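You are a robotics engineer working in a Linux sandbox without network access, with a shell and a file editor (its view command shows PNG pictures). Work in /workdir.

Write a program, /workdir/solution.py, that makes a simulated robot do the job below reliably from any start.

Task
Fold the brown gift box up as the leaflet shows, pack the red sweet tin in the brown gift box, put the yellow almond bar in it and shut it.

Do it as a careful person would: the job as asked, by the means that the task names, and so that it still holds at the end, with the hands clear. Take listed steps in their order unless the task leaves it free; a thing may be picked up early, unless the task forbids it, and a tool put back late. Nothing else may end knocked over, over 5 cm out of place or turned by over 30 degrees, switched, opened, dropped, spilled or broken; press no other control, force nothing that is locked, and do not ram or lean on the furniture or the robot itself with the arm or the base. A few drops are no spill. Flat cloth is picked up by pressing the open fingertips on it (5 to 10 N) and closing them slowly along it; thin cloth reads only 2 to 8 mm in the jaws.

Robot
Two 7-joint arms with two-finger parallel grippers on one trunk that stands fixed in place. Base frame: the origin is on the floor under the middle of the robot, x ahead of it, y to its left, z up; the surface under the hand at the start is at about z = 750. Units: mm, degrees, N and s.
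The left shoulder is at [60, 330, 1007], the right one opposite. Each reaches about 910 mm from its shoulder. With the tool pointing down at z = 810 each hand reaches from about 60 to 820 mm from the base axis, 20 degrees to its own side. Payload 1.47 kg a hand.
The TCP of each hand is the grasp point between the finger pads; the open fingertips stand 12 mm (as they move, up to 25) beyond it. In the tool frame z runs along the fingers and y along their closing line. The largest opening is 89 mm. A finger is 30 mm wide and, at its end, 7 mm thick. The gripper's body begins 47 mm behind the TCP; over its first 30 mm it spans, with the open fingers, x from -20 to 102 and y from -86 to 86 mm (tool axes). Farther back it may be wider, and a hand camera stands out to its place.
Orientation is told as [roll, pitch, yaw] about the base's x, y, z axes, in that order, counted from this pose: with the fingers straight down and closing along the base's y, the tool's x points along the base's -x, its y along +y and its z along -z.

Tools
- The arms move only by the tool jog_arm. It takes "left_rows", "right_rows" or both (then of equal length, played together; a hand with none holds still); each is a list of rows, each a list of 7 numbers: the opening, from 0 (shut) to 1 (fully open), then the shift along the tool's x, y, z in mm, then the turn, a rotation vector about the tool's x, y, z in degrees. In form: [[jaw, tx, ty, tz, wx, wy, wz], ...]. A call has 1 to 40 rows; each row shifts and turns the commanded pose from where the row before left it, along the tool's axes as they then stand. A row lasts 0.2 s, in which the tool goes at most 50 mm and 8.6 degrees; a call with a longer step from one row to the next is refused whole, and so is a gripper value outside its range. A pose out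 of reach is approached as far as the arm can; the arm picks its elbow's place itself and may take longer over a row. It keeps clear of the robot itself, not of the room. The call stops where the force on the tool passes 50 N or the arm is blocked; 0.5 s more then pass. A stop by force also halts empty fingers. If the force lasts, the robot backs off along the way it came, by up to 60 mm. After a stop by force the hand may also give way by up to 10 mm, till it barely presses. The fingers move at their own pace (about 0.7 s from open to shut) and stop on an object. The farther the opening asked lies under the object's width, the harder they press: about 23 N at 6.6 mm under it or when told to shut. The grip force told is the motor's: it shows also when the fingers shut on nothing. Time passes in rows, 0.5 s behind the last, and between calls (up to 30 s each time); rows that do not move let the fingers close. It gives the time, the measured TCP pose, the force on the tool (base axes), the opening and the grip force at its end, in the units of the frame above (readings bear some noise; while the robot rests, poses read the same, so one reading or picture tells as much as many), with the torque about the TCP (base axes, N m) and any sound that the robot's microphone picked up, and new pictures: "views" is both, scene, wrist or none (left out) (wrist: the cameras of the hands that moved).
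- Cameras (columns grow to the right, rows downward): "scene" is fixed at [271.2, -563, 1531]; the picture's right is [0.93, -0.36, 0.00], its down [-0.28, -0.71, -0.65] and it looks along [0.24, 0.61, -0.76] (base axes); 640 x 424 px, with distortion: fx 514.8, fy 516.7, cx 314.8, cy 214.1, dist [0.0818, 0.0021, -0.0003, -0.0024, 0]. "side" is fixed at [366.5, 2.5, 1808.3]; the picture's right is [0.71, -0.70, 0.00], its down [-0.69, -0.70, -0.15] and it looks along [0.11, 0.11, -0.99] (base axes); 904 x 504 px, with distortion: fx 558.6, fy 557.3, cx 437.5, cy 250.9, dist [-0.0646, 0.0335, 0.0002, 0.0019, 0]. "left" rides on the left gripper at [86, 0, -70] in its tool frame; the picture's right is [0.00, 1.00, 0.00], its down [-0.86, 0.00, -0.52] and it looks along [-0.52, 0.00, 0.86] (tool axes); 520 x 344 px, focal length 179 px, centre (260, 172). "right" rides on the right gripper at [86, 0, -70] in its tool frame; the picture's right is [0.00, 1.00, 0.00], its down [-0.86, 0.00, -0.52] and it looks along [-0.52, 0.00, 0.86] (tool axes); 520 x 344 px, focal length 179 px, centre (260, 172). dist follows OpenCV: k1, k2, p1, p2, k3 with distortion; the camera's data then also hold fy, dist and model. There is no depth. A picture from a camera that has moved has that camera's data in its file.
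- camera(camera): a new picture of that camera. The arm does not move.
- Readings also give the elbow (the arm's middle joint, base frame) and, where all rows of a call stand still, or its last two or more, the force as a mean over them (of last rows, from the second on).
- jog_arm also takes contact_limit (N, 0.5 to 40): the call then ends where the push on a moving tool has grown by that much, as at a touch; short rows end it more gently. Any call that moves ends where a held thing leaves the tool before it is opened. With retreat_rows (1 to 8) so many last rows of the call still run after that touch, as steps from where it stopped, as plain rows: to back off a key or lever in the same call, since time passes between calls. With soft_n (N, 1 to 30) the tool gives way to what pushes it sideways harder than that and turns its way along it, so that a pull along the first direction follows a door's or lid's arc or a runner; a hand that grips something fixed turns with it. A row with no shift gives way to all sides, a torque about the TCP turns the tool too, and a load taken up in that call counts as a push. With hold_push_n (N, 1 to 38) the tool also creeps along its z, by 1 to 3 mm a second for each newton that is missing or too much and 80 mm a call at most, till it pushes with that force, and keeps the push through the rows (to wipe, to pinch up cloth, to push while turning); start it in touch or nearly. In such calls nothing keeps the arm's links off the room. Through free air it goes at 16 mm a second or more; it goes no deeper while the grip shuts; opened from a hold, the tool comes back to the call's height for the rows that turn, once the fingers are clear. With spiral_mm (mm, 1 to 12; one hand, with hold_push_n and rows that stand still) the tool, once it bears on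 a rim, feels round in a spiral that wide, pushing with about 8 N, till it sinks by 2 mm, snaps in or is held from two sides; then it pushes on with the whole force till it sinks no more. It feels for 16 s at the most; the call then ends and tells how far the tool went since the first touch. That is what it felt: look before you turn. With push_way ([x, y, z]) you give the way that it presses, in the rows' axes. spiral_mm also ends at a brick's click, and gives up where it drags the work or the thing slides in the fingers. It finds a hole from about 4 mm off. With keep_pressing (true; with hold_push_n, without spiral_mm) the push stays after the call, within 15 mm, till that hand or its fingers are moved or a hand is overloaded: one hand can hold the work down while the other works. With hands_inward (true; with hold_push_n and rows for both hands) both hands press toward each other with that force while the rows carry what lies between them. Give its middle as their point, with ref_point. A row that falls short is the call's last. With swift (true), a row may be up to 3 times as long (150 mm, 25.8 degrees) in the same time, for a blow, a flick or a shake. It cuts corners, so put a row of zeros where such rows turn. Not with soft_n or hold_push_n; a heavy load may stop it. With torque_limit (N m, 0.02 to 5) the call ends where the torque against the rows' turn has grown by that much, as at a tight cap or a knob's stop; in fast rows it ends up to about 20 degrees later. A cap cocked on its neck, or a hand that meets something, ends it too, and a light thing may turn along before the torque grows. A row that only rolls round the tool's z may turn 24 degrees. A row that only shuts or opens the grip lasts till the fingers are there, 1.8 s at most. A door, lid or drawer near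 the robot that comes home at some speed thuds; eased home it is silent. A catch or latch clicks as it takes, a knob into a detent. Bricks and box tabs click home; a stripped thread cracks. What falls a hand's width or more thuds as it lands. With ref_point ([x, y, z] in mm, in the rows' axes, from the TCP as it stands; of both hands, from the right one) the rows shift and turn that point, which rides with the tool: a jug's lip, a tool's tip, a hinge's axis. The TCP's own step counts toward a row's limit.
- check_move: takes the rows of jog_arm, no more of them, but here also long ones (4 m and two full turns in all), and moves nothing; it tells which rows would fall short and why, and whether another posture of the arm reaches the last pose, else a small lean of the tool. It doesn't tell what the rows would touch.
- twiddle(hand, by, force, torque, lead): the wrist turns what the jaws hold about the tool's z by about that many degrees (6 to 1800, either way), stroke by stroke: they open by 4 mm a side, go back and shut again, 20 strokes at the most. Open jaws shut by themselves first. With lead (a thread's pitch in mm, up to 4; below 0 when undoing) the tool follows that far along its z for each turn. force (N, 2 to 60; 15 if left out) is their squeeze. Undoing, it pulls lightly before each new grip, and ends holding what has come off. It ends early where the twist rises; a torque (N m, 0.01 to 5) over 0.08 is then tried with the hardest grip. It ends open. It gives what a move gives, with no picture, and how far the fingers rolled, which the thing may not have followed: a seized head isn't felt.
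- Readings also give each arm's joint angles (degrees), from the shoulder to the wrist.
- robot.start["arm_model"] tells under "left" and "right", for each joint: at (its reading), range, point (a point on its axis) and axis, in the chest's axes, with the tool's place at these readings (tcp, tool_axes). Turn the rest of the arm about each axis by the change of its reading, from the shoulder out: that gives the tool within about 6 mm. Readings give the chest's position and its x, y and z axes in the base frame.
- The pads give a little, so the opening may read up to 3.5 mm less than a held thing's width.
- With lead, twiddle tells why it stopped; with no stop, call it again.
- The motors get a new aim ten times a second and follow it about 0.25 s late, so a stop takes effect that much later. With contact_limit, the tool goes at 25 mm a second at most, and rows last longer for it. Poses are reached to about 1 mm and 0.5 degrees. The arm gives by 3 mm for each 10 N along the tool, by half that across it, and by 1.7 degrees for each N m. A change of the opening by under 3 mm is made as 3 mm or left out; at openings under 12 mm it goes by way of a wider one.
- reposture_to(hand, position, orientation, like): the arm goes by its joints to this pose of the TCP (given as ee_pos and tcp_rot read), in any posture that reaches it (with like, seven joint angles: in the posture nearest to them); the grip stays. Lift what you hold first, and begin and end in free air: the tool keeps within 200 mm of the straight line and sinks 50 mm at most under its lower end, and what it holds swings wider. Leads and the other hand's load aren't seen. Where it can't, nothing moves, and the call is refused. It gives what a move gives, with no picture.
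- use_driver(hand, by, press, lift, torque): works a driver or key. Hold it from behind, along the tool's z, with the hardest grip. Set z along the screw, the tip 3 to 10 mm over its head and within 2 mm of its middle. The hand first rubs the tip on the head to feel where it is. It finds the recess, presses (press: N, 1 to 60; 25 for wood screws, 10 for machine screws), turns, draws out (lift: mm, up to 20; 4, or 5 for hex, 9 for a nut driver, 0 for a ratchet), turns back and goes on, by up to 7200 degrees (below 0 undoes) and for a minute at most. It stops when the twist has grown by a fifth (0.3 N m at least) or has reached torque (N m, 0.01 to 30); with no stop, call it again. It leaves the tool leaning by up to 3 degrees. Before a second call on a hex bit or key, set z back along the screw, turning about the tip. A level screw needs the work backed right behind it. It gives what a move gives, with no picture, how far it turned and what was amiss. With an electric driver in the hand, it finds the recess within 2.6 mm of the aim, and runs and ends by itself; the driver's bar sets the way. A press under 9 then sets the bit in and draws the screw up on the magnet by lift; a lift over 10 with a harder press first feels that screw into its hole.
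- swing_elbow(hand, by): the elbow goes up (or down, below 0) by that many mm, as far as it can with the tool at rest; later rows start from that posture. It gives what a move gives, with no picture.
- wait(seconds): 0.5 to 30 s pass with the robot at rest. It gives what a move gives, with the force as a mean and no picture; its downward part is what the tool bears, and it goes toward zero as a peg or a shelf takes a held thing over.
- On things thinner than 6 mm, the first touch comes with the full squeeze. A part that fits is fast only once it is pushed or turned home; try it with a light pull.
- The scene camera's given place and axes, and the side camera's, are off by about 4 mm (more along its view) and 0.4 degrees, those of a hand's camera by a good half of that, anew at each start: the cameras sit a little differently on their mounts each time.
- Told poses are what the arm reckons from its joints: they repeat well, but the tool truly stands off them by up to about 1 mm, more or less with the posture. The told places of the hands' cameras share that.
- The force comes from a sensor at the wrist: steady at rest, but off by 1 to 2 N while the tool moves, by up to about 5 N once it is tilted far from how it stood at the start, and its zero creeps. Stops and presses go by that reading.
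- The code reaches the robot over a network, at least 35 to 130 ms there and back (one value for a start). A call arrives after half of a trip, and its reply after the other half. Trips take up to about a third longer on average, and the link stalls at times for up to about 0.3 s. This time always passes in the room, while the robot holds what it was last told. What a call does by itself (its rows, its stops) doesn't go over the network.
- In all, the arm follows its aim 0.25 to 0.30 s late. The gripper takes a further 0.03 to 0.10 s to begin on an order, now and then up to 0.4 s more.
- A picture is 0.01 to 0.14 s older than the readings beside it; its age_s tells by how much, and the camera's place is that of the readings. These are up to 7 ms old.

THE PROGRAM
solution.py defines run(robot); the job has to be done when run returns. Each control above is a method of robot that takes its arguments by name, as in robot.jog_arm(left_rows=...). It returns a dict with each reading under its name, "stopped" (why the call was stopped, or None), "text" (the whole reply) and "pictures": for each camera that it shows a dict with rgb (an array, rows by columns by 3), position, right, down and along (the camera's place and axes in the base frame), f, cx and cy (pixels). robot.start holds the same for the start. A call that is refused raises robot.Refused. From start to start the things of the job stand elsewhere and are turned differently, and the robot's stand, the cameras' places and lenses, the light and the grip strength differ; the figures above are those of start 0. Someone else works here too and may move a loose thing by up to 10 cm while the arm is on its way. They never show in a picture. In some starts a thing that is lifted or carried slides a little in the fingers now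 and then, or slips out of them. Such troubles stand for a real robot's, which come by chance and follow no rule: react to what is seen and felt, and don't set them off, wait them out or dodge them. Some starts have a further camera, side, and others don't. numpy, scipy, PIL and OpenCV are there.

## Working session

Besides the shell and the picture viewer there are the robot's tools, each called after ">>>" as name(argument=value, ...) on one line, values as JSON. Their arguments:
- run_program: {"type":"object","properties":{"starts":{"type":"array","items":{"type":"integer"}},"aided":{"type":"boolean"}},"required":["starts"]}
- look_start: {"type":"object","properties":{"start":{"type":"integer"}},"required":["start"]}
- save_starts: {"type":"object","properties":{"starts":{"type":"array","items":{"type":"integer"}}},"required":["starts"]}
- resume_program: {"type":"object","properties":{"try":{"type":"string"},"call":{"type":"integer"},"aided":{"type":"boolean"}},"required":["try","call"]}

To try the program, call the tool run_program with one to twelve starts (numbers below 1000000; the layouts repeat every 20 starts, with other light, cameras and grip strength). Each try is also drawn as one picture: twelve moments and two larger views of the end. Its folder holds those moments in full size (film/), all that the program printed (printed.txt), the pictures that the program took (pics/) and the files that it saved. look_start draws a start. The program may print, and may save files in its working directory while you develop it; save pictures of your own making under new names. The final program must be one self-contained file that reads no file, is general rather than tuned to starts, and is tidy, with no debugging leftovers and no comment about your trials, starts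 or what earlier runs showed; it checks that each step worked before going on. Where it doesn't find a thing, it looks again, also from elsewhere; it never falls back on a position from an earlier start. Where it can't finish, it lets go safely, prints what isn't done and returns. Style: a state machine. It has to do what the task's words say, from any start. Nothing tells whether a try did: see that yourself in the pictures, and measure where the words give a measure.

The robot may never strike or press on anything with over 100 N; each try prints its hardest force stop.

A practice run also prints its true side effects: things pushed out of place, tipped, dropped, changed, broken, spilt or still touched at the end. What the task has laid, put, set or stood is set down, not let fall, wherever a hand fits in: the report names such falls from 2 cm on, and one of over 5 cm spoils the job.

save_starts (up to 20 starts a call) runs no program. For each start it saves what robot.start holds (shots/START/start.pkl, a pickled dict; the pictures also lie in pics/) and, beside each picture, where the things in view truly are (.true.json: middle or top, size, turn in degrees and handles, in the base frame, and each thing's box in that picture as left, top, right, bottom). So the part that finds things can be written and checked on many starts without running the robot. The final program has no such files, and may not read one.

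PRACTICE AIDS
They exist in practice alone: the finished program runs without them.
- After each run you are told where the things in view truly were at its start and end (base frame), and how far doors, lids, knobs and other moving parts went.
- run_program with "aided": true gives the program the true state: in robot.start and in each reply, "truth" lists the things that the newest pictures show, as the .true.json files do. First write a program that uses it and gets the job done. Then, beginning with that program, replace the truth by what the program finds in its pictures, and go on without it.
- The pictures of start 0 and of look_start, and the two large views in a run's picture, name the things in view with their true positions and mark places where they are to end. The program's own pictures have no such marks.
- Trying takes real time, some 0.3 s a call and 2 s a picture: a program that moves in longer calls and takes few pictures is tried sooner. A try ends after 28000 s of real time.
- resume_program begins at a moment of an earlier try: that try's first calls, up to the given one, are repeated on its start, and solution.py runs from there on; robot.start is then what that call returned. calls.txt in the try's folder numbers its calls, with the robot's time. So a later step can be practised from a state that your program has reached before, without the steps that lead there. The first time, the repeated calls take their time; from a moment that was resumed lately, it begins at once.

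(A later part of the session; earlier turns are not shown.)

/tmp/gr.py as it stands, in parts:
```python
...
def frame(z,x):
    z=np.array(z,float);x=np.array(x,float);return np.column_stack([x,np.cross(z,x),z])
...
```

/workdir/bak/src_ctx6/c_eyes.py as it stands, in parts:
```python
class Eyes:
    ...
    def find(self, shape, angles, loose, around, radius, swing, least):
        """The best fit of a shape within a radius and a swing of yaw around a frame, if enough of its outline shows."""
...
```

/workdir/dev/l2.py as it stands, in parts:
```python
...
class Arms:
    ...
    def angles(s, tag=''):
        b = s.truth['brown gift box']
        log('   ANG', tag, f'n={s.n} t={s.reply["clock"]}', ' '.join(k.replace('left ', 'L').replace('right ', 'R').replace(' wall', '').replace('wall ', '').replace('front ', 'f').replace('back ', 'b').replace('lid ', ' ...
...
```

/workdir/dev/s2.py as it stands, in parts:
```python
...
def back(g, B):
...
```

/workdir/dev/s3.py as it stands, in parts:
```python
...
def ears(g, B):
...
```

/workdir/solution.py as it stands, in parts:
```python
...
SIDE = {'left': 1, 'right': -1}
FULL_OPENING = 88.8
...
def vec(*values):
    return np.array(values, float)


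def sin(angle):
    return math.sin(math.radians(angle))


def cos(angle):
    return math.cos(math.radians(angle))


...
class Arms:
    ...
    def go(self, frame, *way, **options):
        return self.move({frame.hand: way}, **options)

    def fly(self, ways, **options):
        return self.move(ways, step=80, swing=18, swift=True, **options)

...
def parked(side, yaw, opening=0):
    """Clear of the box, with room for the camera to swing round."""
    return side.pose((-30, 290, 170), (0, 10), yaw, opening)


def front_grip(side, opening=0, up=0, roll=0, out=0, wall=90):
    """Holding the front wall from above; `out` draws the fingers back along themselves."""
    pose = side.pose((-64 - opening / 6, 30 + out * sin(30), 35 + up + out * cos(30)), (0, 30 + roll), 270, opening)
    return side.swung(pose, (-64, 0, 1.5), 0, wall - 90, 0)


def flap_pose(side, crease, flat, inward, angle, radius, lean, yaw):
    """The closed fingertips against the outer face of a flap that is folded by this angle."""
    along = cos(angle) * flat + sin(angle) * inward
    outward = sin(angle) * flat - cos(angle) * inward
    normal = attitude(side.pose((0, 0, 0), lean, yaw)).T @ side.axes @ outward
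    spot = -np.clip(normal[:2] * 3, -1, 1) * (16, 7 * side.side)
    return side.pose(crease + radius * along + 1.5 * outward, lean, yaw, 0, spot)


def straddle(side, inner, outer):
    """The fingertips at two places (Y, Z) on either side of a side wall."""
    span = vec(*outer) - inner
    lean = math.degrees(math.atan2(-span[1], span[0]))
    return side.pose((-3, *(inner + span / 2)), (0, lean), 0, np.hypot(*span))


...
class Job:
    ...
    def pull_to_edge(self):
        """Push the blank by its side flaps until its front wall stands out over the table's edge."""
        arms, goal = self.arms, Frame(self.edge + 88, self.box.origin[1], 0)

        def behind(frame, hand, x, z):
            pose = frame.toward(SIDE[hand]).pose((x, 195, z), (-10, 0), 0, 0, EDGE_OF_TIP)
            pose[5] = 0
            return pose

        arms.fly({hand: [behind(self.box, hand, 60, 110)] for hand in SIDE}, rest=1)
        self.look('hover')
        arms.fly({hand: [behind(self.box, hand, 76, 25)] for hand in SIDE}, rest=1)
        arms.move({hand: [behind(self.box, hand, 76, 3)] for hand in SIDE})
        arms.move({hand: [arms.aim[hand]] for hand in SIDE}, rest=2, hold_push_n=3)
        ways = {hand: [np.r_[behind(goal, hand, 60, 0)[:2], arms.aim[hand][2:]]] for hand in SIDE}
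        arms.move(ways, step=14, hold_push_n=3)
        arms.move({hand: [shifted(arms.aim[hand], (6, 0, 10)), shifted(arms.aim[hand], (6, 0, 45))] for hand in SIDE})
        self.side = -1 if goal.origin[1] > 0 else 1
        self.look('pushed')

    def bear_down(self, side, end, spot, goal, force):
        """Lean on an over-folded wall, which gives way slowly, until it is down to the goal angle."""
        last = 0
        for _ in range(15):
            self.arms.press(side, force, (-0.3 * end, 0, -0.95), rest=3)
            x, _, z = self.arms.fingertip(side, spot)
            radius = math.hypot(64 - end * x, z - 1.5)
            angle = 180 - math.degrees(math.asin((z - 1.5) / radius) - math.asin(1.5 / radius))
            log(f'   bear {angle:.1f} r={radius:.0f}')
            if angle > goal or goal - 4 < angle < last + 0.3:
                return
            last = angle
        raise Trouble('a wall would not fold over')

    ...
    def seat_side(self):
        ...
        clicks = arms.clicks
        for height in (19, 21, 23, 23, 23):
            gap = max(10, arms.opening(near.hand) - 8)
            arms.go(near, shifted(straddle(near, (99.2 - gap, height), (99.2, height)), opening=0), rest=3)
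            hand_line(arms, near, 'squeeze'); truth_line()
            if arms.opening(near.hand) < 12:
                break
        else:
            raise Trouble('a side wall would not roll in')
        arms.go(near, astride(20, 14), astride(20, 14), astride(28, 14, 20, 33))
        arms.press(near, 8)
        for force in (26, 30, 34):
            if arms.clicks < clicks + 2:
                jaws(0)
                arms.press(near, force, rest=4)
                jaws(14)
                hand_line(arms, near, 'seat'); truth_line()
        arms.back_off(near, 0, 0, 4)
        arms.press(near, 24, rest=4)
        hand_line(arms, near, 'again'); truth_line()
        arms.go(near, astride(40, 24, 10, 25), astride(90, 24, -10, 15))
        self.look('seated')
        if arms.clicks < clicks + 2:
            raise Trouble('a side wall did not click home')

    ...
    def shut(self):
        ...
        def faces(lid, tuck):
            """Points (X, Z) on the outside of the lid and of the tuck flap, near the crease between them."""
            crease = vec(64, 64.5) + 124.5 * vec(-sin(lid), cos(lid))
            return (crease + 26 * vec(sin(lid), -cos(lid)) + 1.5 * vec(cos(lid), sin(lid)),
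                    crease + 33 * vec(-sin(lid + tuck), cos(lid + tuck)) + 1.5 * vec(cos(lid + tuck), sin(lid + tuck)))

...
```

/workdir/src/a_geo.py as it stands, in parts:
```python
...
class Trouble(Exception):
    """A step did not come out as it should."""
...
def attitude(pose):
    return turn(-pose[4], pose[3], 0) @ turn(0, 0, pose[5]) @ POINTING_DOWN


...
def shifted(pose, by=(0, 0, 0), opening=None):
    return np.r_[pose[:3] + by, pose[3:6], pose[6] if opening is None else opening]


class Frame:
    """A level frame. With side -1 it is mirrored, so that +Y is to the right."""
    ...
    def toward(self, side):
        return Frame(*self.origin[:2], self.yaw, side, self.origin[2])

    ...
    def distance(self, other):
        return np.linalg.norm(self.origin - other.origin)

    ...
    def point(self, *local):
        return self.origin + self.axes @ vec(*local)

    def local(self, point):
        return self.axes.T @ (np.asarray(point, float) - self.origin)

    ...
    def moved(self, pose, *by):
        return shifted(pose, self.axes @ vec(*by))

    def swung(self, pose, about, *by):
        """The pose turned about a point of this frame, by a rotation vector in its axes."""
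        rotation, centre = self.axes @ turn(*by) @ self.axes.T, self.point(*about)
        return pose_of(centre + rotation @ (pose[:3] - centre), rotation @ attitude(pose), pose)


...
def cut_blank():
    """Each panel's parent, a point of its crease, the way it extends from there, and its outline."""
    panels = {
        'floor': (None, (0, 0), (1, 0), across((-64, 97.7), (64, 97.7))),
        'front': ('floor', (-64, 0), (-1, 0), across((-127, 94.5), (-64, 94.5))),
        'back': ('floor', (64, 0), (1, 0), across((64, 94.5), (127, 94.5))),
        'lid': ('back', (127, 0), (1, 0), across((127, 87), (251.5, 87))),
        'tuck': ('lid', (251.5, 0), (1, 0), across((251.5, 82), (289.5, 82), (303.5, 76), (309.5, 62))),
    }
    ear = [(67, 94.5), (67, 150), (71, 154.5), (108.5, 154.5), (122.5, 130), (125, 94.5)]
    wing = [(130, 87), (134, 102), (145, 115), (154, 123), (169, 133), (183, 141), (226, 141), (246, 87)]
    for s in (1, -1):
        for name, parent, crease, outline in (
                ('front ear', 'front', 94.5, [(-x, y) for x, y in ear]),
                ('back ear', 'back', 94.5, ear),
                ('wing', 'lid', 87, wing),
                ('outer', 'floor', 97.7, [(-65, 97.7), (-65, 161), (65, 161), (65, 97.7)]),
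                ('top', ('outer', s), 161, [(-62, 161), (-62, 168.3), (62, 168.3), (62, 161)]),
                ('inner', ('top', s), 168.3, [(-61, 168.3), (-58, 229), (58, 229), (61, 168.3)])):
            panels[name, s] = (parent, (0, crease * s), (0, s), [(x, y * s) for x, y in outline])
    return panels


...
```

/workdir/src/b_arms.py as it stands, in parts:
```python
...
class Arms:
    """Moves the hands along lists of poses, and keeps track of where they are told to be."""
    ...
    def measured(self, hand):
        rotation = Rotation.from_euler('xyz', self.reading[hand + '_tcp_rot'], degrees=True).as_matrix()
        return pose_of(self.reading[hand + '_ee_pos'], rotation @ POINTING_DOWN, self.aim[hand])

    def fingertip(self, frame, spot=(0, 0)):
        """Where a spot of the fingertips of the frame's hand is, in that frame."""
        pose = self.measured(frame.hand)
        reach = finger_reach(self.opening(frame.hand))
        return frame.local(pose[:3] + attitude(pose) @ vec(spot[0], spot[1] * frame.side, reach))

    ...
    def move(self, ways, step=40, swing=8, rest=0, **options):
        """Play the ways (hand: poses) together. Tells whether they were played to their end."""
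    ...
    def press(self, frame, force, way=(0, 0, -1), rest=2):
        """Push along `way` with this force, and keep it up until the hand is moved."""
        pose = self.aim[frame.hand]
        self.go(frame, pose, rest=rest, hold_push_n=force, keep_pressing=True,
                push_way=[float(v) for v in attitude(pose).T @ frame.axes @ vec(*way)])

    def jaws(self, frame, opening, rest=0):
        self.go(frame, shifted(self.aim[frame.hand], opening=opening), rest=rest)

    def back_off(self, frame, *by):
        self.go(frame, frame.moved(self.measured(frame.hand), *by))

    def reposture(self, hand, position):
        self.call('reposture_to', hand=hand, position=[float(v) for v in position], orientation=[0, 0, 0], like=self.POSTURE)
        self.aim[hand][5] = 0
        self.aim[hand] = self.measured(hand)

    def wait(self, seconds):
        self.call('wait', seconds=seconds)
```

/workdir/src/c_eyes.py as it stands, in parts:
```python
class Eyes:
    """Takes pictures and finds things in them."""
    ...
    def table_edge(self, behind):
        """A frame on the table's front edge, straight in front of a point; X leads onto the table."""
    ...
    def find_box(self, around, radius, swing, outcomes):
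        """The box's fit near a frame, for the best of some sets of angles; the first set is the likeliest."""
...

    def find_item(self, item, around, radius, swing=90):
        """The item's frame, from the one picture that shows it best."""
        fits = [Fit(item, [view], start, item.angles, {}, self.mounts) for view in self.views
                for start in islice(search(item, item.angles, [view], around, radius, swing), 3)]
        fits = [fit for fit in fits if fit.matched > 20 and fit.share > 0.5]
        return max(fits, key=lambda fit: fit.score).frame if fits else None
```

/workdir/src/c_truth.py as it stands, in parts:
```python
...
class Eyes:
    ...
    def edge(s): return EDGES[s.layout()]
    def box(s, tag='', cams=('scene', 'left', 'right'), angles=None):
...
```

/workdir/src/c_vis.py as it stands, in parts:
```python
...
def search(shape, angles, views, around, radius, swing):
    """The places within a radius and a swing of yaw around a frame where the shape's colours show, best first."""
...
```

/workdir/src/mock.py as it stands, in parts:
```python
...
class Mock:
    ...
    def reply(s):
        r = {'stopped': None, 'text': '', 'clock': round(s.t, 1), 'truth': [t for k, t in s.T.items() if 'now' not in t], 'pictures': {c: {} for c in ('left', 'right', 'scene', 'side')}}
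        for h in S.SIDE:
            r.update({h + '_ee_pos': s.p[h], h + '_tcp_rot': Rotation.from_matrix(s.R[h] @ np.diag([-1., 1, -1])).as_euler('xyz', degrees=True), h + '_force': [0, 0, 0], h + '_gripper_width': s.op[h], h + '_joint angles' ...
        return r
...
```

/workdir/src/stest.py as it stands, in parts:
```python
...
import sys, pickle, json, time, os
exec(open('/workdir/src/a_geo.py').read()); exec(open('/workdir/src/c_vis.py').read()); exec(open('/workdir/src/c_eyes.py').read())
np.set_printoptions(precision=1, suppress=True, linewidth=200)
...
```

```bash
cd /workdir/src; python3 - <<'E'
s=open('c_eyes.py').read()
a=s.index('    def find_item(')
s=s[:a]+'''    def find_item(self, item, around, radius, swing=90):
        """The item's frame, from the one picture that shows it best and nearest."""
        best = 0, None
        for view in self.views:
            for start in islice(search(item, item.angles, [view], around, radius, swing), 3):
                fit = Fit(item, [view], start, item.angles, {}, self.mounts)
                merit = fit.score / np.linalg.norm(view.place - fit.frame.origin)
                if fit.matched > 20 and fit.share > 0.55 and merit > best[0]:
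                    best = merit, fit.frame
        return best[1]
'''
open('c_eyes.py','w').write(s)
E
cat > d_job.py <<'E'


# ---------------------------------------------------------------- poses
# Each is given in the frame of the hand's own side of the box.

EDGE_OF_TIP = (16, 0)

# Places (Y, Z) of the inner and the outer fingertip that roll a side flap over its ears.
OVER_THE_TOP = ((84, 112, 84.1, 111.9), (80, 111, 95, 98), (77, 110, 108, 84), (74, 108, 118, 71),
                (65, 101, 112, 66), (59, 93, 108, 61), (55, 83, 104, 57))
GATHER_AGAIN = ((135, 125, 180, 70), (105, 92, 152, 40), (85, 95, 130, 43), (70, 98, 115, 48),
                (58, 95, 101, 50), (55, 83, 101, 52))
DOWN_THE_INSIDE = ((54, 72, 101, 52), (54, 64, 100, 48), (53, 54, 100, 43), (53, 45, 100, 38),
                   (56, 35, 100, 31), (62, 25, 100, 25), (67, 19, 100, 19), (72, 15, 100, 15))


def parked(side, yaw, opening=0):
    """Clear of the box, with room for the camera to swing round."""
    return side.pose((-30, 290, 170), (0, 10), yaw, opening)


def front_grip(side, opening=0, up=0, roll=0, out=0, wall=90):
    """Holding the front wall from above; `out` draws the fingers back along themselves."""
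    pose = side.pose((-64 - opening / 6, 30 + out * sin(30), 35 + up + out * cos(30)), (0, 30 + roll), 270, opening)
    return side.swung(pose, (-64, 0, 1.5), 0, wall - 90, 0)


def flap_pose(side, crease, flat, inward, angle, radius, lean, yaw):
    """The closed fingertips against the outer face of a flap that is folded by this angle."""
    along = cos(angle) * flat + sin(angle) * inward
    outward = sin(angle) * flat - cos(angle) * inward
    normal = attitude(side.pose((0, 0, 0), lean, yaw)).T @ side.axes @ outward
    spot = -np.clip(normal[:2] * 3, -1, 1) * (16, 7 * side.side)
    return side.pose(crease + radius * along + 1.5 * outward, lean, yaw, 0, spot)


def straddle(side, inner, outer):
    """The fingertips at two places (Y, Z) on either side of a side wall."""
    span = vec(*outer) - inner
    lean = math.degrees(math.atan2(-span[1], span[0]))
    return side.pose((-3, *(inner + span / 2)), (0, lean), 0, np.hypot(*span))


def item_grip(frame, item, x=0, y=0, z=0, opening=0):
    """Holding an item across its width, when the middle of its underside is at this place."""
    return shifted(frame.pose((x - 10, y, z + 10), (-15, 0), 0, item.width), opening=opening)


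def side_wall(side, outer, top, inner):
    return {('outer', side): outer, ('top', side): top, ('inner', side): inner}


# ---------------------------------------------------------------- the job

class Job:
    """The states of the job. Each returns the state that follows it. A step's first state looks
    whether the step is done, and the step's last state leads back to it."""

    def __init__(self, robot):
        self.arms, self.eyes = Arms(robot), Eyes(robot)
        self.box, self.edge, self.angles = None, None, {}
        self.side, self.holder, self.looked_after = 1, None, robot.start
        self.eared, self.walled, self.to_pack = [], [], [TIN, BAR]
        self.spot = self.packed_side = None

    # ------------------------------------------------------------ looking

    def sides(self):
        """The box's frame for the hand on the side being worked on, and for the other hand."""
        near = self.box.toward(self.side)
        return near, near.opposite

    def take_pictures(self):
        if self.looked_after is not self.arms.reading:
            self.eyes.look()
            self.looked_after = self.arms.reading

    def look(self, *rivals):
        """Update the box's place. Each rival gives other angles that some creases may have, and these get measured."""
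        self.take_pictures()
        outcomes = [self.angles] + [{**self.angles, **rival} for rival in rivals]
        fit = self.eyes.find_box(self.box, 120, 12, outcomes)
        if not fit:
            raise Trouble('the box is not to be seen')
        self.box = fit.frame
        self.angles.update({name: fit.angles[name] for rival in rivals for name in rival})
        return self.sides()

    def measure(self, crease, *guesses):
        self.angles.setdefault(crease, 0)
        self.look(*[{crease: guess} for guess in guesses])
        return self.angles[crease]

    def seek(self, name, find):
        """What `find` makes of the pictures; where it finds nothing, the hands look from elsewhere."""
        for viewpoint in (None, (380, 200, 320), (330, 420, 280), (520, 330, 300)):
            if viewpoint:
                self.clear_hands()
                self.arms.fly({hand: [Frame(0, 0, 0, s).pose(viewpoint)] for hand, s in SIDE.items()}, rest=1)
            self.take_pictures()
            found = find()
            if found:
                return found
        raise Trouble(f'{name} is not to be found')

    # ------------------------------------------------------------ moves that several states use

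    def by_parking(self, side, yaw, opening=0):
        """A way to the parking place. An arm whose joints have wound up is first brought back to its usual posture."""
        arms, joints = self.arms, self.arms.reading[side.hand + '_joint angles']

        def unturned():
            return parked(side, (arms.aim[side.hand][5] - side.yaw) * side.side, opening)

        if joints[5] < 0 or joints[0] > 145 or joints[2] < -140:
            arms.go(side, unturned(), side.moved(unturned(), 0, 60, 130))
            arms.reposture(side.hand, side.point(-30, 350, 330))
        return [unturned(), parked(side, yaw, opening)]

    def hold_front_wall(self, near_way):
        """The far hand takes hold of the front wall, unless it has it, while the near one goes its way."""
        arms, (near, far) = self.arms, self.sides()
        if self.holder == far.side:
            arms.fly({near.hand: near_way(near)})
            return
        self.leave_front_wall()
        arms.fly({near.hand: near_way(near), far.hand: self.by_parking(far, 270, 70) + [front_grip(far, 70, out=130)]}, rest=1)
        near, far = self.look()
        arms.fly({far.hand: [front_grip(far, 70, out=100), front_grip(far, 70)], near.hand: near_way(near)[-1:]}, rest=1)
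        arms.go(far, front_grip(far, 35), front_grip(far), rest=3)
        self.holder, self.angles['front'] = far.side, 90
        if not 1.5 < arms.opening(far.hand) < 8:
            raise Trouble('the front wall is not in the fingers')

    def leave_front_wall(self):
        if self.holder:
            side, self.holder = self.box.toward(self.holder), None
            self.arms.go(side, front_grip(side, 30))
            self.arms.go(side, front_grip(side, 30, out=60), front_grip(side, 30, out=130))

    def bear_down(self, side, end, spot, goal, force):
        """Lean on an over-folded wall, which gives way slowly, until it is down to the goal angle."""
        last = 0
        for _ in range(15):
            self.arms.press(side, force, (-0.3 * end, 0, -0.95), rest=3)
            x, _, z = self.arms.fingertip(side, spot)
            radius = math.hypot(64 - end * x, z - 1.5)
            angle = 180 - math.degrees(math.asin((z - 1.5) / radius) - math.asin(1.5 / radius))
            if angle > goal or goal - 4 < angle < last + 0.3:
                return
            last = angle

    def clear_hands(self):
        """Let go of everything safely, draw the hands back along their fingers, and park them."""
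        if not self.box:
            return
        arms, self.holder = self.arms, None
        for side in self.sides():
            pose = arms.measured(side.hand)
            if arms.carrying and side.side == self.side:
                self.put_back()
            elif pose[6] < arms.opening(side.hand) - 1.5:
                arms.go(side, shifted(pose, opening=min(FULL_OPENING, arms.opening(side.hand) + 16)))
            pose = arms.measured(side.hand)
            _, y, z = arms.fingertip(side)
            if y < 270 and z < 260 or z < 100:
                pose = shifted(pose, attitude(pose) @ vec(0, 0, -110))
                arms.go(side, pose, side.moved(pose, 0, max(0, 290 - side.local(pose[:3])[1]), 0), step=25)
            arms.fly({side.hand: self.by_parking(side, 0)})

    # ------------------------------------------------------------ finding the blank and bringing it to the edge

    def survey(self):
        for hand, s in SIDE.items():
            if self.arms.reading[hand + '_joint angles'][6] > 0:
                self.arms.reposture(hand, (400, 220 * s, 1080))
        self.box = self.seek('the box', lambda: self.eyes.find_box(Frame(550, 0, 0), 250, 60, [{}])).frame
        self.edge = self.seek("the table's edge", lambda: self.eyes.table_edge(self.box.origin))
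        return self.check_front

    def pull_to_edge(self):
        """Push the blank by its side flaps until its front wall stands out over the table's edge."""
        arms, seen = self.arms, self.box

        def behind(frame, hand, x, z):
            pose = frame.toward(SIDE[hand]).pose((x, 195, z), (-10, 0), 0, 0, EDGE_OF_TIP)
            pose[5] = 0
            return pose

        arms.fly({hand: [behind(self.box, hand, 60, 110)] for hand in SIDE}, rest=1)
        self.look()
        if self.box.distance(seen) > 15:
            return self.pull_to_edge
        x, y, _ = self.edge.local(self.box.origin)
        goal = self.edge.at(min(x, 88), y, 0)
        arms.fly({hand: [behind(self.box, hand, 76, 25)] for hand in SIDE}, rest=1)
        arms.move({hand: [behind(self.box, hand, 76, 3)] for hand in SIDE}, step=12)
        arms.move({hand: [arms.aim[hand]] for hand in SIDE}, rest=2, hold_push_n=3)
        arms.move({hand: [np.r_[behind(goal, hand, 60, 0)[:2], arms.aim[hand][2:]]] for hand in SIDE}, step=14, hold_push_n=3)
        arms.move({hand: [shifted(arms.aim[hand], (6, 0, 10)), shifted(arms.aim[hand], (6, 0, 45))] for hand in SIDE})
        self.box = goal
        return self.check_front

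    # ------------------------------------------------------------ front and back wall

    def check_front(self):
        if self.measure('front', 0, 35, 75) > 55:
            return self.check_back
        self.side = -1 if self.box.origin[1] > 0 else 1
        overhangs = self.edge.local(self.box.origin)[0] < 97 and abs(self.box.yaw - self.edge.yaw) < 5
        return self.raise_front if overhangs else self.pull_to_edge

    def raise_front(self):
        """Hook the front wall from below and fold it far over, since it springs back."""
        arms, (near, far) = self.arms, self.sides()
        hold = far.pose((25, 40, 3), (20, 0), 180, 71, EDGE_OF_TIP)

        def hook(x, z, lean=35):
            return near.pose((x, 45, z), (-lean, 0), 180, 0, EDGE_OF_TIP)

        def arc(angle, radius=50, lean=35):
            return hook(-64 - radius * cos(angle) - 1.5 * sin(angle), 1.5 + radius * sin(angle) - 1.5 * cos(angle), lean)

        arms.fly({near.hand: [near.pose((-20, 220, 150), yaw=90), near.pose((-110, 200, 150), (-15, 0), 180)],
                  far.hand: [far.pose((40, 150, 110), (5, 0), 90, 71), far.moved(hold, 0, 0, 60), far.moved(hold, 0, 0, 20)]},
                 rest=1)
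        arms.go(far, far.moved(hold, 0, 0, 2))
        arms.press(far, 26, rest=3)
        if self.look()[0].distance(near) > 12:
            raise Trouble('the blank has moved')
        arms.fly({near.hand: [hook(-150, 60), hook(-140, 5), hook(-135, -25)]})
        arms.go(near, hook(-112, -25), hook(-112, 10), *map(arc, (30, 50, 70, 90, 105, 120)), arc(135, 52, 30), arc(146, 52, 20))
        self.bear_down(near, -1, EDGE_OF_TIP, 147, 15)
        arms.go(near, arc(125, 56))
        arms.go(near, arc(105, 56), arc(85, 56), near.moved(arc(65, 56), 0, 0, 20), near.moved(arc(65, 56), 0, 60, 80))
        arms.back_off(far, 0, 0, 40)
        self.angles['front'] = 75
        return self.check_front

    def check_back(self):
        if self.measure('back', 0, 35, 70, 95) < 84:
            return self.raise_back
        self.side = -self.side
        return self.check_ears

    def raise_back(self):
        """Get a finger under the lid's wing and swing the lid up; then fold the back wall far over."""
        arms, (near, far) = self.arms, self.sides()

        def grip(z, opening=0, roll=0):
            return far.pose((-64 - 3 * (opening > 0), 20, z), (0, roll), 90, opening)

        def under_wing(angle, y=113, behind=None):
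            behind = angle / 4.5 if behind is None else behind
            radius = np.interp(angle, (25, 45), (135, 155))
            at = (64 + radius * cos(angle) + behind * sin(angle), y, radius * sin(angle) - behind * cos(angle))
            return near.pose(at, (0, 65), 90, 0, EDGE_OF_TIP)

        def on_wall(angle, radius=52, y=50, lean=(18, 20)):
            at = (64 + radius * cos(angle) + 1.5 * sin(angle), y, 1.5 + radius * sin(angle) - 1.5 * cos(angle))
            return near.pose(at, lean, 90, 0, (0, 7))

        def hold_down(*way):
            arms.fly({far.hand: [*way[:-1], far.moved(way[-1], 0, 0, 20)]}, rest=1)
            arms.go(far, far.moved(way[-1], 0, 0, 2))
            arms.press(far, 30, rest=3)

        arms.fly({near.hand: [near.pose((-60, 230, 150), (0, 10), 150), near.pose((150, 220, 120), (0, 40), 90), under_wing(25, 190, 0)],
                  far.hand: [far.pose((0, 40, 110), (5, 0), 140, 71), grip(90, 53)]})
        if self.angles['back'] < 25:
            arms.fly({far.hand: [grip(35, 53)]}, rest=1)
            arms.go(far, grip(35))
            arms.fly({near.hand: [under_wing(17, 190, 0)], far.hand: [grip(115, 0, 10)]}, rest=1)
            arms.go(near, under_wing(17, behind=0))
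            arms.go(far, grip(35))
            arms.go(far, grip(35, 44))
        else:
            arms.go(near, under_wing(17, 190, 0), under_wing(17, behind=0))
        on_floor = far.pose((-15, 25, 3), opening=FULL_OPENING)
        hold_down(grip(100, 44), far.moved(on_floor, 0, 0, 90), on_floor)
        arms.go(near, *map(under_wing, (28, 40, 52, 64, 76, 88, 100, 85, 70, 55, 40)))
        arms.back_off(far, 0, 0, 70)
        hold_down(far.pose((-10, 190, 80), (0, 20), 20, FULL_OPENING), far.pose((0, 200, 3), (0, 45), 90, FULL_OPENING, (-16, 0)))
        self.angles['back'], self.angles['wing', near.side] = max(36, self.angles['back']), 9
        if self.measure('back', 0, 36) < 25:
            raise Trouble('the back wall did not come up')

        near, far = self.sides()
        down_the_lid = [on_wall(105, 120, 100, (22, 50)), on_wall(112, 90, 75, (25, 35)), on_wall(120)]
        arms.go(near, *map(under_wing, (52, 64, 76, 88, 100)), *down_the_lid)
        arms.go(near, on_wall(135, 55, lean=(12, 12)), on_wall(150, 55, lean=(12, 12)), step=10)
        self.bear_down(near, 1, (0, 7), 159, 33)
        arms.wait(1)
        arms.go(near, on_wall(125))
        self.angles.update({'back': 95, 'front': 62, ('back ear', 1): -39, ('back ear', -1): -39})
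        arms.fly({near.hand: down_the_lid[1::-1] + [under_wing(95), under_wing(80), under_wing(78, 210)]})
        arms.back_off(far, 0, 0, 60)
        return self.check_back

    # ------------------------------------------------------------ ears

    def check_ears(self):
        if min(self.measure(('front ear', self.side), -5, 88), self.measure(('back ear', self.side), -39, 0, 85)) < 65:
            return self.fold_ears
        self.eared.append(self.side)
        if -self.side in self.eared:
            return self.check_side
        self.side = -self.side
        return self.check_ears

    def fold_ears(self):
        arms = self.arms

        def ear(side, end, angle):
            late = np.interp(angle * end, (0, 70), (0, 1))
            radius = np.interp(angle, (60, 90, 105, 125, 160), (40, 30, 22, 23, 36))
            lean = np.interp(angle, (80, 130), (55, 45)) if end > 0 else 47
            return flap_pose(side, vec(64 * end, 94.5, 24.5), vec(0, 1, 0), vec(-end, 0, 0), angle, radius,
                             (-18 * late, lean), 13 * late)

        def behind(side, end, x, y=0, z=0):
            return side.moved(ear(side, end, 0), end * x, y, z)

        self.hold_front_wall(lambda side: self.by_parking(side, 0) + [behind(side, -1, 30, 110, 60)])
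        near, far = self.sides()
        inward = vec(min(self.edge.origin[0] + 145, 470) - self.box.origin[0], 0, 0)
        if inward[0] > 10:
            arms.go(far, shifted(front_grip(far, up=2), inward), shifted(front_grip(far), inward), step=20)
            self.box = self.box.at(*self.box.axes.T @ inward)
        near, far = self.look()
        if self.angles['front ear', near.side] < 65:
            arms.fly({near.hand: [behind(near, -1, 30, 60, 20)]})
            arms.go(near, behind(near, -1, 25), *[ear(near, -1, a) for a in (*range(0, 141, 20), 155, 168)], rest=2)
            self.angles['front ear', near.side] = 88
            arms.go(near, *[ear(near, -1, a) for a in (140, 120, 100, 80, 60)])
        arms.fly({near.hand: [near.moved(ear(near, -1, 60), 0, 70, 40), behind(near, 1, 0, 100, 50),
                              behind(near, 1, 70, 90, 30), behind(near, 1, 70, 40, 5)]})
        arms.go(near, behind(near, 1, 65, -18), behind(near, 1, 30, -10),
                *[ear(near, 1, a) for a in (*range(0, 141, 20), 152, 163)], rest=8)
        self.angles['back ear', near.side], self.angles['back'] = 85, 82
        arms.go(near, *[ear(near, 1, a) for a in (140, 120, 100, 80, 55)], near.moved(ear(near, 1, 55), 0, 70, 25))
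        return self.check_ears

    # ------------------------------------------------------------ side walls

    def check_side(self):
        s = self.side
        if s not in self.walled:
            self.look(side_wall(s, 0, 0, 0), side_wall(s, 35, 5, 5), side_wall(s, 51, 43, 50), side_wall(s, 90, 90, 90))
            if self.angles['top', s] < 25:
                return self.raise_side
            if self.angles['outer', s] < 80:
                return self.gather_side
            self.walled.append(s)
        self.angles.update({**side_wall(s, 90, 90, 90), ('front ear', s): 90, ('back ear', s): 90, 'back': 88})
        if -s in self.walled:
            return self.check_lid_flaps
        self.side = -s
        return self.check_side

    def raise_side(self):
        """Tip the box, get a finger under the side flap and swing it up."""
        arms, first = self.arms, not self.walled

        def under(side, y, z, lean=60, yaw=90, x=-25):
            return side.pose((x, y, z), (0, lean), yaw, 0, (16 * sin(yaw), -7 * cos(yaw)))

        def arc(angle, *how):
            return under(near, 97.7 + 112 * cos(angle) + 1.5 * sin(angle), 1.5 + 112 * sin(angle) - 1.5 * cos(angle), *how)

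        def way_in(side):
            parking = self.by_parking(side, 90)
            return ([under(side, 250, 110, 50, 45)] if self.holder == -side.side else parking) + [under(side, 265, 60)]

        self.hold_front_wall(way_in)
        near, far = self.sides()
        arms.go(far, front_grip(far, up=33, roll=12), rest=1)
        arms.go(near, under(near, 250, 52), under(near, 205, 50))
        arms.go(far, front_grip(far, up=1, wall=80 if first else 90))
        arms.press(far, 12)
        self.angles.update(side_wall(near.side, 18, 7, 6), front=80 if first else 90)
        near, far = self.look(side_wall(near.side, 0, 0, 0))
        if self.angles['outer', near.side] < 10:
            raise Trouble('the finger is not under the side flap')
        arms.go(near, arc(40), arc(55, 55, 80), arc(70, 50, 45), arc(85, 45, 10, -15), arc(97, 45, 0, -10))
        arms.go(far, front_grip(far, wall=88 if first else 90))
        self.angles.update(side_wall(near.side, 90, 7, 6), front=88)
        self.roll_side(OVER_THE_TOP, 5)
        return self.seat_side

    def gather_side(self):
        """Catch a side flap that was rolled and has sprung open."""
        first = GATHER_AGAIN[0]
        self.hold_front_wall(lambda side: self.by_parking(side, 0, 70) + [side.moved(straddle(side, first[:2], first[2:]), 0, 50, 40)])
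        self.roll_side(GATHER_AGAIN, 8)
        return self.seat_side

    def roll_side(self, places, step):
        near, _ = self.look()
        self.angles.update(side_wall(near.side, 51, 43, 50))
        self.arms.go(near, *[straddle(near, p[:2], p[2:]) for p in places + DOWN_THE_INSIDE], step=step, swing=4)

    def seat_side(self):
        """Squeeze the rolled wall, then press its top with the palm until its two tabs click into the floor."""
        arms, (near, _), clicks = self.arms, self.sides(), self.arms.clicks

        def astride(z, opening, x=-3, lean=0):
            return near.pose((x, 94.5, z), (-lean, 0), 0, opening)

        for height in (19, 21, 23, 23, 23):
            gap = max(10, arms.opening(near.hand) - 8)
            arms.go(near, shifted(straddle(near, (99.2 - gap, height), (99.2, height)), opening=0), rest=3)
            if arms.opening(near.hand) < 12:
                break
        else:
            raise Trouble('a side wall would not roll in')
        arms.go(near, astride(20, 14), astride(20, 14), astride(28, 14, 20, 33))
        arms.press(near, 8)
        for force in (26, 30, 34):
            if arms.clicks < clicks + 2:
                arms.jaws(near, 0, rest=1)
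                arms.press(near, force, rest=4)
                arms.jaws(near, 14, rest=1)
        arms.back_off(near, 0, 0, 4)
        arms.press(near, 24, rest=4)
        arms.go(near, astride(40, 24, 10, 25), astride(90, 24, -10, 15))
        if arms.clicks < clicks + 2:
            raise Trouble('a side wall did not click home')
        self.walled.append(near.side)
        return self.check_side

    # ------------------------------------------------------------ the lid's flaps

    def check_lid_flaps(self):
        self.leave_front_wall()
        tuck, wings = self.measure('tuck', 0, 60), [self.measure(('wing', s), 5, 50, 100) for s in (1, -1)]
        return self.fold_lid_flaps if tuck < 45 or min(wings) < 85 else self.check_packed

    def fold_lid_flaps(self):
        """One hand holds the lid while the other folds the tuck flap; then each folds a wing flat and pinches it."""
        arms, (near, far) = self.arms, self.sides()

        def on_lid(opening, out=0):
            return near.pose((64, 68 + out * sin(55), 148 + out * cos(55)), (0, 55), 90, opening)

        def tuck(angle):
            return flap_pose(far, vec(64, -25, 189), vec(0, 0, 1), vec(-1, 0, 0), angle, 45, (0, 25), 0)

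        def wing(side, angle, out=0):
            clear = 1.5 + 3.5 * abs(cos(angle))
            at = (64 - 35 * sin(angle) + clear * cos(angle), 87 + 35 * cos(angle) + clear * sin(angle) + out, 145 + out / 2)
            return side.pose(at, (0, 60), 90, 44, (16, 25.5))

        def on_wing(side, opening, out=0):
            return side.pose((61, 57 + out, 145 + out / 2), (0, 60), 90, opening, EDGE_OF_TIP)

        def crease_wing(side):
            arms.go(side, *[wing(side, a) for a in range(-45, 136, 15)], step=20)
            arms.go(side, on_wing(side, 25), on_wing(side, 0), rest=3)
            self.angles['wing', side.side] = 100

        way_out = [near.pose((-20, 150, 150), (-10, 10), 0, 24)] if arms.fingertip(near)[1] < 150 else []
        arms.fly({near.hand: way_out + [parked(near, 45, 44), on_lid(44, 150), on_lid(44, 20)],
                  far.hand: self.by_parking(far, 0) + [far.moved(tuck(-30), 0, 200, 70), far.moved(tuck(-30), 0, 0, 50)]})
        arms.go(near, on_lid(44), on_lid(0), rest=3)
        if not 1.5 < arms.opening(near.hand) < 12:
            raise Trouble('the lid is not in the fingers')
        arms.go(far, *map(tuck, (-30, 0, 25, 50, 70, 90, 110, 125)), rest=2)
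        self.angles['tuck'] = 62
        arms.go(far, *map(tuck, (100, 75, 50)))
        arms.fly({far.hand: [far.moved(tuck(50), 0, 60, 50), far.pose((60, 190, 260), (0, 35), 45, 44),
                             wing(far, -45, 90), wing(far, -45, 20)]})
        crease_wing(far)
        arms.go(near, on_lid(44), rest=1)
        arms.fly({near.hand: [on_lid(44, 100), wing(near, -45, 70), wing(near, -45, 20)]})
        crease_wing(near)
        arms.wait(3)
        arms.move({side.hand: [on_wing(side, 44), on_wing(side, 44), on_wing(side, 44, 40)] for side in (near, far)})
        arms.fly({side.hand: [on_wing(side, 44, 100), parked(side, 90, 44), parked(side, 0, 44)] for side in (near, far)}, rest=1)
        return self.check_lid_flaps

    # ------------------------------------------------------------ packing

    def check_packed(self):
        self.look()
        while self.to_pack:
            item = self.to_pack[0]
            self.spot = self.seek(item.name, lambda: self.eyes.find_item(item, self.box, 480))
            x, y, _ = self.box.local(self.spot.origin)
            self.side = 1 if y > 0 else -1
            if abs(x) > 62 or abs(y) > 89:
                return self.pick_up
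            self.packed_side = self.side
            self.to_pack.pop(0)
        return self.check_shut

    def facing(self, spot):
        """The item's frame, turned so that the wrist can reach it and its camera keeps clear of the box."""
        near, _ = self.sides()
        yaw = (spot.yaw * near.side + 30) % 180 - 30
        frames = [Frame(*spot.origin[:2], turned * near.side, near.side) for turned in (yaw, yaw + 180)]
        clear = [frame for frame in frames if (np.abs(near.local(frame.point(-125, 0, 0))[:2]) > (95, 125)).any()]
        return (clear + frames)[0]

    def pick_up(self):
        """Come down over the item, looking at it on the way, and take it."""
        arms, item, (near, _) = self.arms, self.to_pack[0], self.sides()
        wide, self.spot = item.width + 26, self.facing(self.spot)
        arms.fly({near.hand: [parked(near, (self.spot.yaw - near.yaw) * near.side, wide)]})
        for height in (110, 35):
            arms.fly({near.hand: [item_grip(self.spot, item, z=height, opening=wide)]}, rest=1)
            self.eyes.look(near.hand)
            seen = self.eyes.find_item(item, self.spot, 20, 12)
            if not seen or seen.distance(self.spot) > height / 3:
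                raise Trouble(f'{item.name} is no longer where it was')
            self.spot = Frame(*seen.origin[:2], seen.yaw, near.side)
        arms.go(near, item_grip(self.spot, item, z=25, opening=wide))
        if not arms.go(near, item_grip(self.spot, item, opening=wide), contact_limit=8):
            raise Trouble(f'the fingers met something beside {item.name}')
        arms.jaws(near, 0)
        if abs(arms.opening(near.hand) - item.width) > 5:
            raise Trouble(f'{item.name} is not in the fingers')
        arms.carrying = True
        return self.put_in

    def put_in(self):
        """Carry the item low to the box, see how it sits in the fingers, and set it down inside."""
        arms, item, (near, _) = self.arms, self.to_pack[0], self.sides()
        x, y = (8, 16) if item is TIN else (2, -23 * self.packed_side * near.side)

        def at(*place, opening=0):
            return item_grip(near, item, *place, opening=opening)

        beside = Frame(*near.point(-10, 290, 0)[:2], self.spot.yaw, near.side)
        arms.go(near, item_grip(self.spot, item, z=25), item_grip(beside, item, z=25), at(-30, 240, 25),
                at(-55, 170, 45), at(-55, 150, 75), at(-55, y, 75), at(x - 10, y, 75), rest=1)
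        near, _ = self.look()
        held = near.at(*arms.fingertip(near) + (10, 0, -10))
        self.eyes.look(near.hand)
        seen = self.eyes.find_item(item, held, 30, 6)
        slid = held.local(seen.origin)[0] if seen else math.inf
        if abs(slid) > 18 or abs(arms.opening(near.hand) - item.width) > 5:
            raise Trouble(f'{item.name} has slid in the fingers')
        x -= slid
        arms.go(near, at(x - 6, y, 66))
        arms.go(near, at(x - 3, y, 50), at(x, y, 30), at(x, y, -1), contact_limit=4)
        if arms.fingertip(near)[2] > 45:
            raise Trouble(f'{item.name} met the rim of the box')
        arms.carrying = False
        arms.jaws(near, item.width + 7)
        if item is TIN:
            self.push_aside(at(x, y, 25, opening=item.width + 7), at(x, 0, 28))
        else:
            arms.go(near, at(x, y, 25, opening=item.width + 7), at(-60, y, 90, opening=item.width + 7))
        arms.fly({near.hand: [near.pose((-80, 150, 130), (-10, 5)), parked(near, 0)]}, rest=1)
        return self.check_packed

    def push_aside(self, *way):
        """Slide the tin toward the near wall, to make room for the bar."""
        near, _ = self.sides()

        def pusher(y, z, x=4):
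            return near.pose((x, y, z), (-15, 0), 0, 0, (0, 7))

        self.arms.go(near, *way, pusher(-22, 36), pusher(-22, 16))
        self.arms.go(near, pusher(17, 16), step=12)
        self.arms.go(near, pusher(5, 20), pusher(5, 60, -16), pusher(5, 95, -66))

    def put_back(self):
        """Set the carried item down where it was taken from, unless it has left the fingers."""
        arms, item, (near, _) = self.arms, self.to_pack[0], self.sides()
        arms.carrying = False
        if arms.opening(near.hand) > item.width - 5:
            _, y, z = arms.fingertip(near)
            if y < 170:
                arms.go(near, item_grip(near, item, -10, y, 85), item_grip(near, item, -60, y, 90), item_grip(near, item, -60, 240, 90))
            arms.go(near, item_grip(Frame(*near.point(-10, 290, 0)[:2], self.spot.yaw, near.side), item, z=45),
                    item_grip(self.spot, item, z=35))
            arms.go(near, item_grip(self.spot, item, z=-1), contact_limit=4)
            arms.jaws(near, item.width + 26)

    # ------------------------------------------------------------ shutting

    def check_shut(self):
        self.angles.setdefault('lid', 0)
        self.look(*[{'lid': lid, 'tuck': tuck} for lid, tuck in ((0, 62), (25, 65), (50, 70), (70, 102), (90, 90))])
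        return self.shut if self.angles['lid'] < 80 else None

    def shut(self):
        """Bring the lid down by its corner, with the tuck flap bent in so that it passes behind the front wall."""
        self.side = 1 if self.box.origin[1] > 0 else -1
        arms, (near, far), lid = self.arms, self.sides(), self.angles['lid']

        def faces(lid, tuck):
            """Points (X, Z) on the outside of the lid and of the tuck flap, near the crease between them."""
            crease = vec(64, 64.5) + 124.5 * vec(-sin(lid), cos(lid))
            return (crease + 26 * vec(sin(lid), -cos(lid)) + 1.5 * vec(cos(lid), sin(lid)),
                    crease + 33 * vec(-sin(lid + tuck), cos(lid + tuck)) + 1.5 * vec(cos(lid + tuck), sin(lid + tuck)))

        def corner(lid, tuck):
            rear, front = faces(lid, tuck)
            lean, opening = math.degrees(math.atan2(*(rear - front)[::-1])), np.hypot(*(rear - front))
            return near.pose((front[0], 0, front[1]), (min(-8, -lean), 0), 90, opening, (0, opening / 2))

        def on_lid(lid, lean):
            rear = faces(lid, 90)[0]
            return near.pose((rear[0], 0, rear[1]), (lean, 0), 90, 40, (0, -20))

        hold, start = far.pose((-20, 94, 66), (0, 58), 0, 0, (0, 7)), corner(lid, 45)
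        arms.fly({far.hand: [far.moved(hold, 0, 80, 50), far.moved(hold, 0, 0, 15)],
                  near.hand: [near.pose((-30, 180, 265), (-10, 0), 60, 50), near.moved(start, -5, 0, 35), near.moved(start, 0, 0, 15)]},
                 rest=1)
        arms.go(far, hold)
        arms.press(far, 25)
        closing = ((5, 70), (15, 85), (28, 98), (42, 106), (55, 112), (62, 114), (69, 114))
        arms.go(near, *[corner(*angles) for angles in closing if angles[0] > lid], step=20)
        arms.go(near, on_lid(70, -20), on_lid(72, 0))
        arms.go(far, far.moved(arms.measured(far.hand), 0, 0, 8), far.moved(arms.measured(far.hand), 0, 50, 30))
        self.angles.update(lid=70, tuck=102)
        if self.measure('tuck', 75) < 93:
            raise Trouble('the tuck flap is not behind the front wall')
        arms.go(near, on_lid(80, 10), on_lid(89, 10), step=12)
        arms.press(near, 10, rest=4)
        self.angles.update(lid=90, tuck=90)
        arms.back_off(near, 0, 0, 60)
        arms.fly({near.hand: [parked(near, 90, 40), parked(near, 0, 40)], far.hand: [parked(far, 0)]})
        arms.wait(3)
        return self.check_shut
E
cat > z_run.py <<'E'


# ---------------------------------------------------------------- the state machine

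# Each step: what it does, the state that checks it, and the states that carry it out.
STEPS = (
    ('find the box', Job.survey),
    ('raise the front wall', Job.check_front, Job.pull_to_edge, Job.raise_front),
    ('raise the back wall', Job.check_back, Job.raise_back),
    ('fold the ears in', Job.check_ears, Job.fold_ears),
    ('roll the side walls in', Job.check_side, Job.raise_side, Job.gather_side, Job.seat_side),
    ("fold the lid's flaps", Job.check_lid_flaps, Job.fold_lid_flaps),
    ('pack the tin and the bar', Job.check_packed, Job.pick_up, Job.put_in),
    ('shut the lid', Job.check_shut, Job.shut),
)
MOST_VISITS = 8
E
echo
```

```text
(no output)
```

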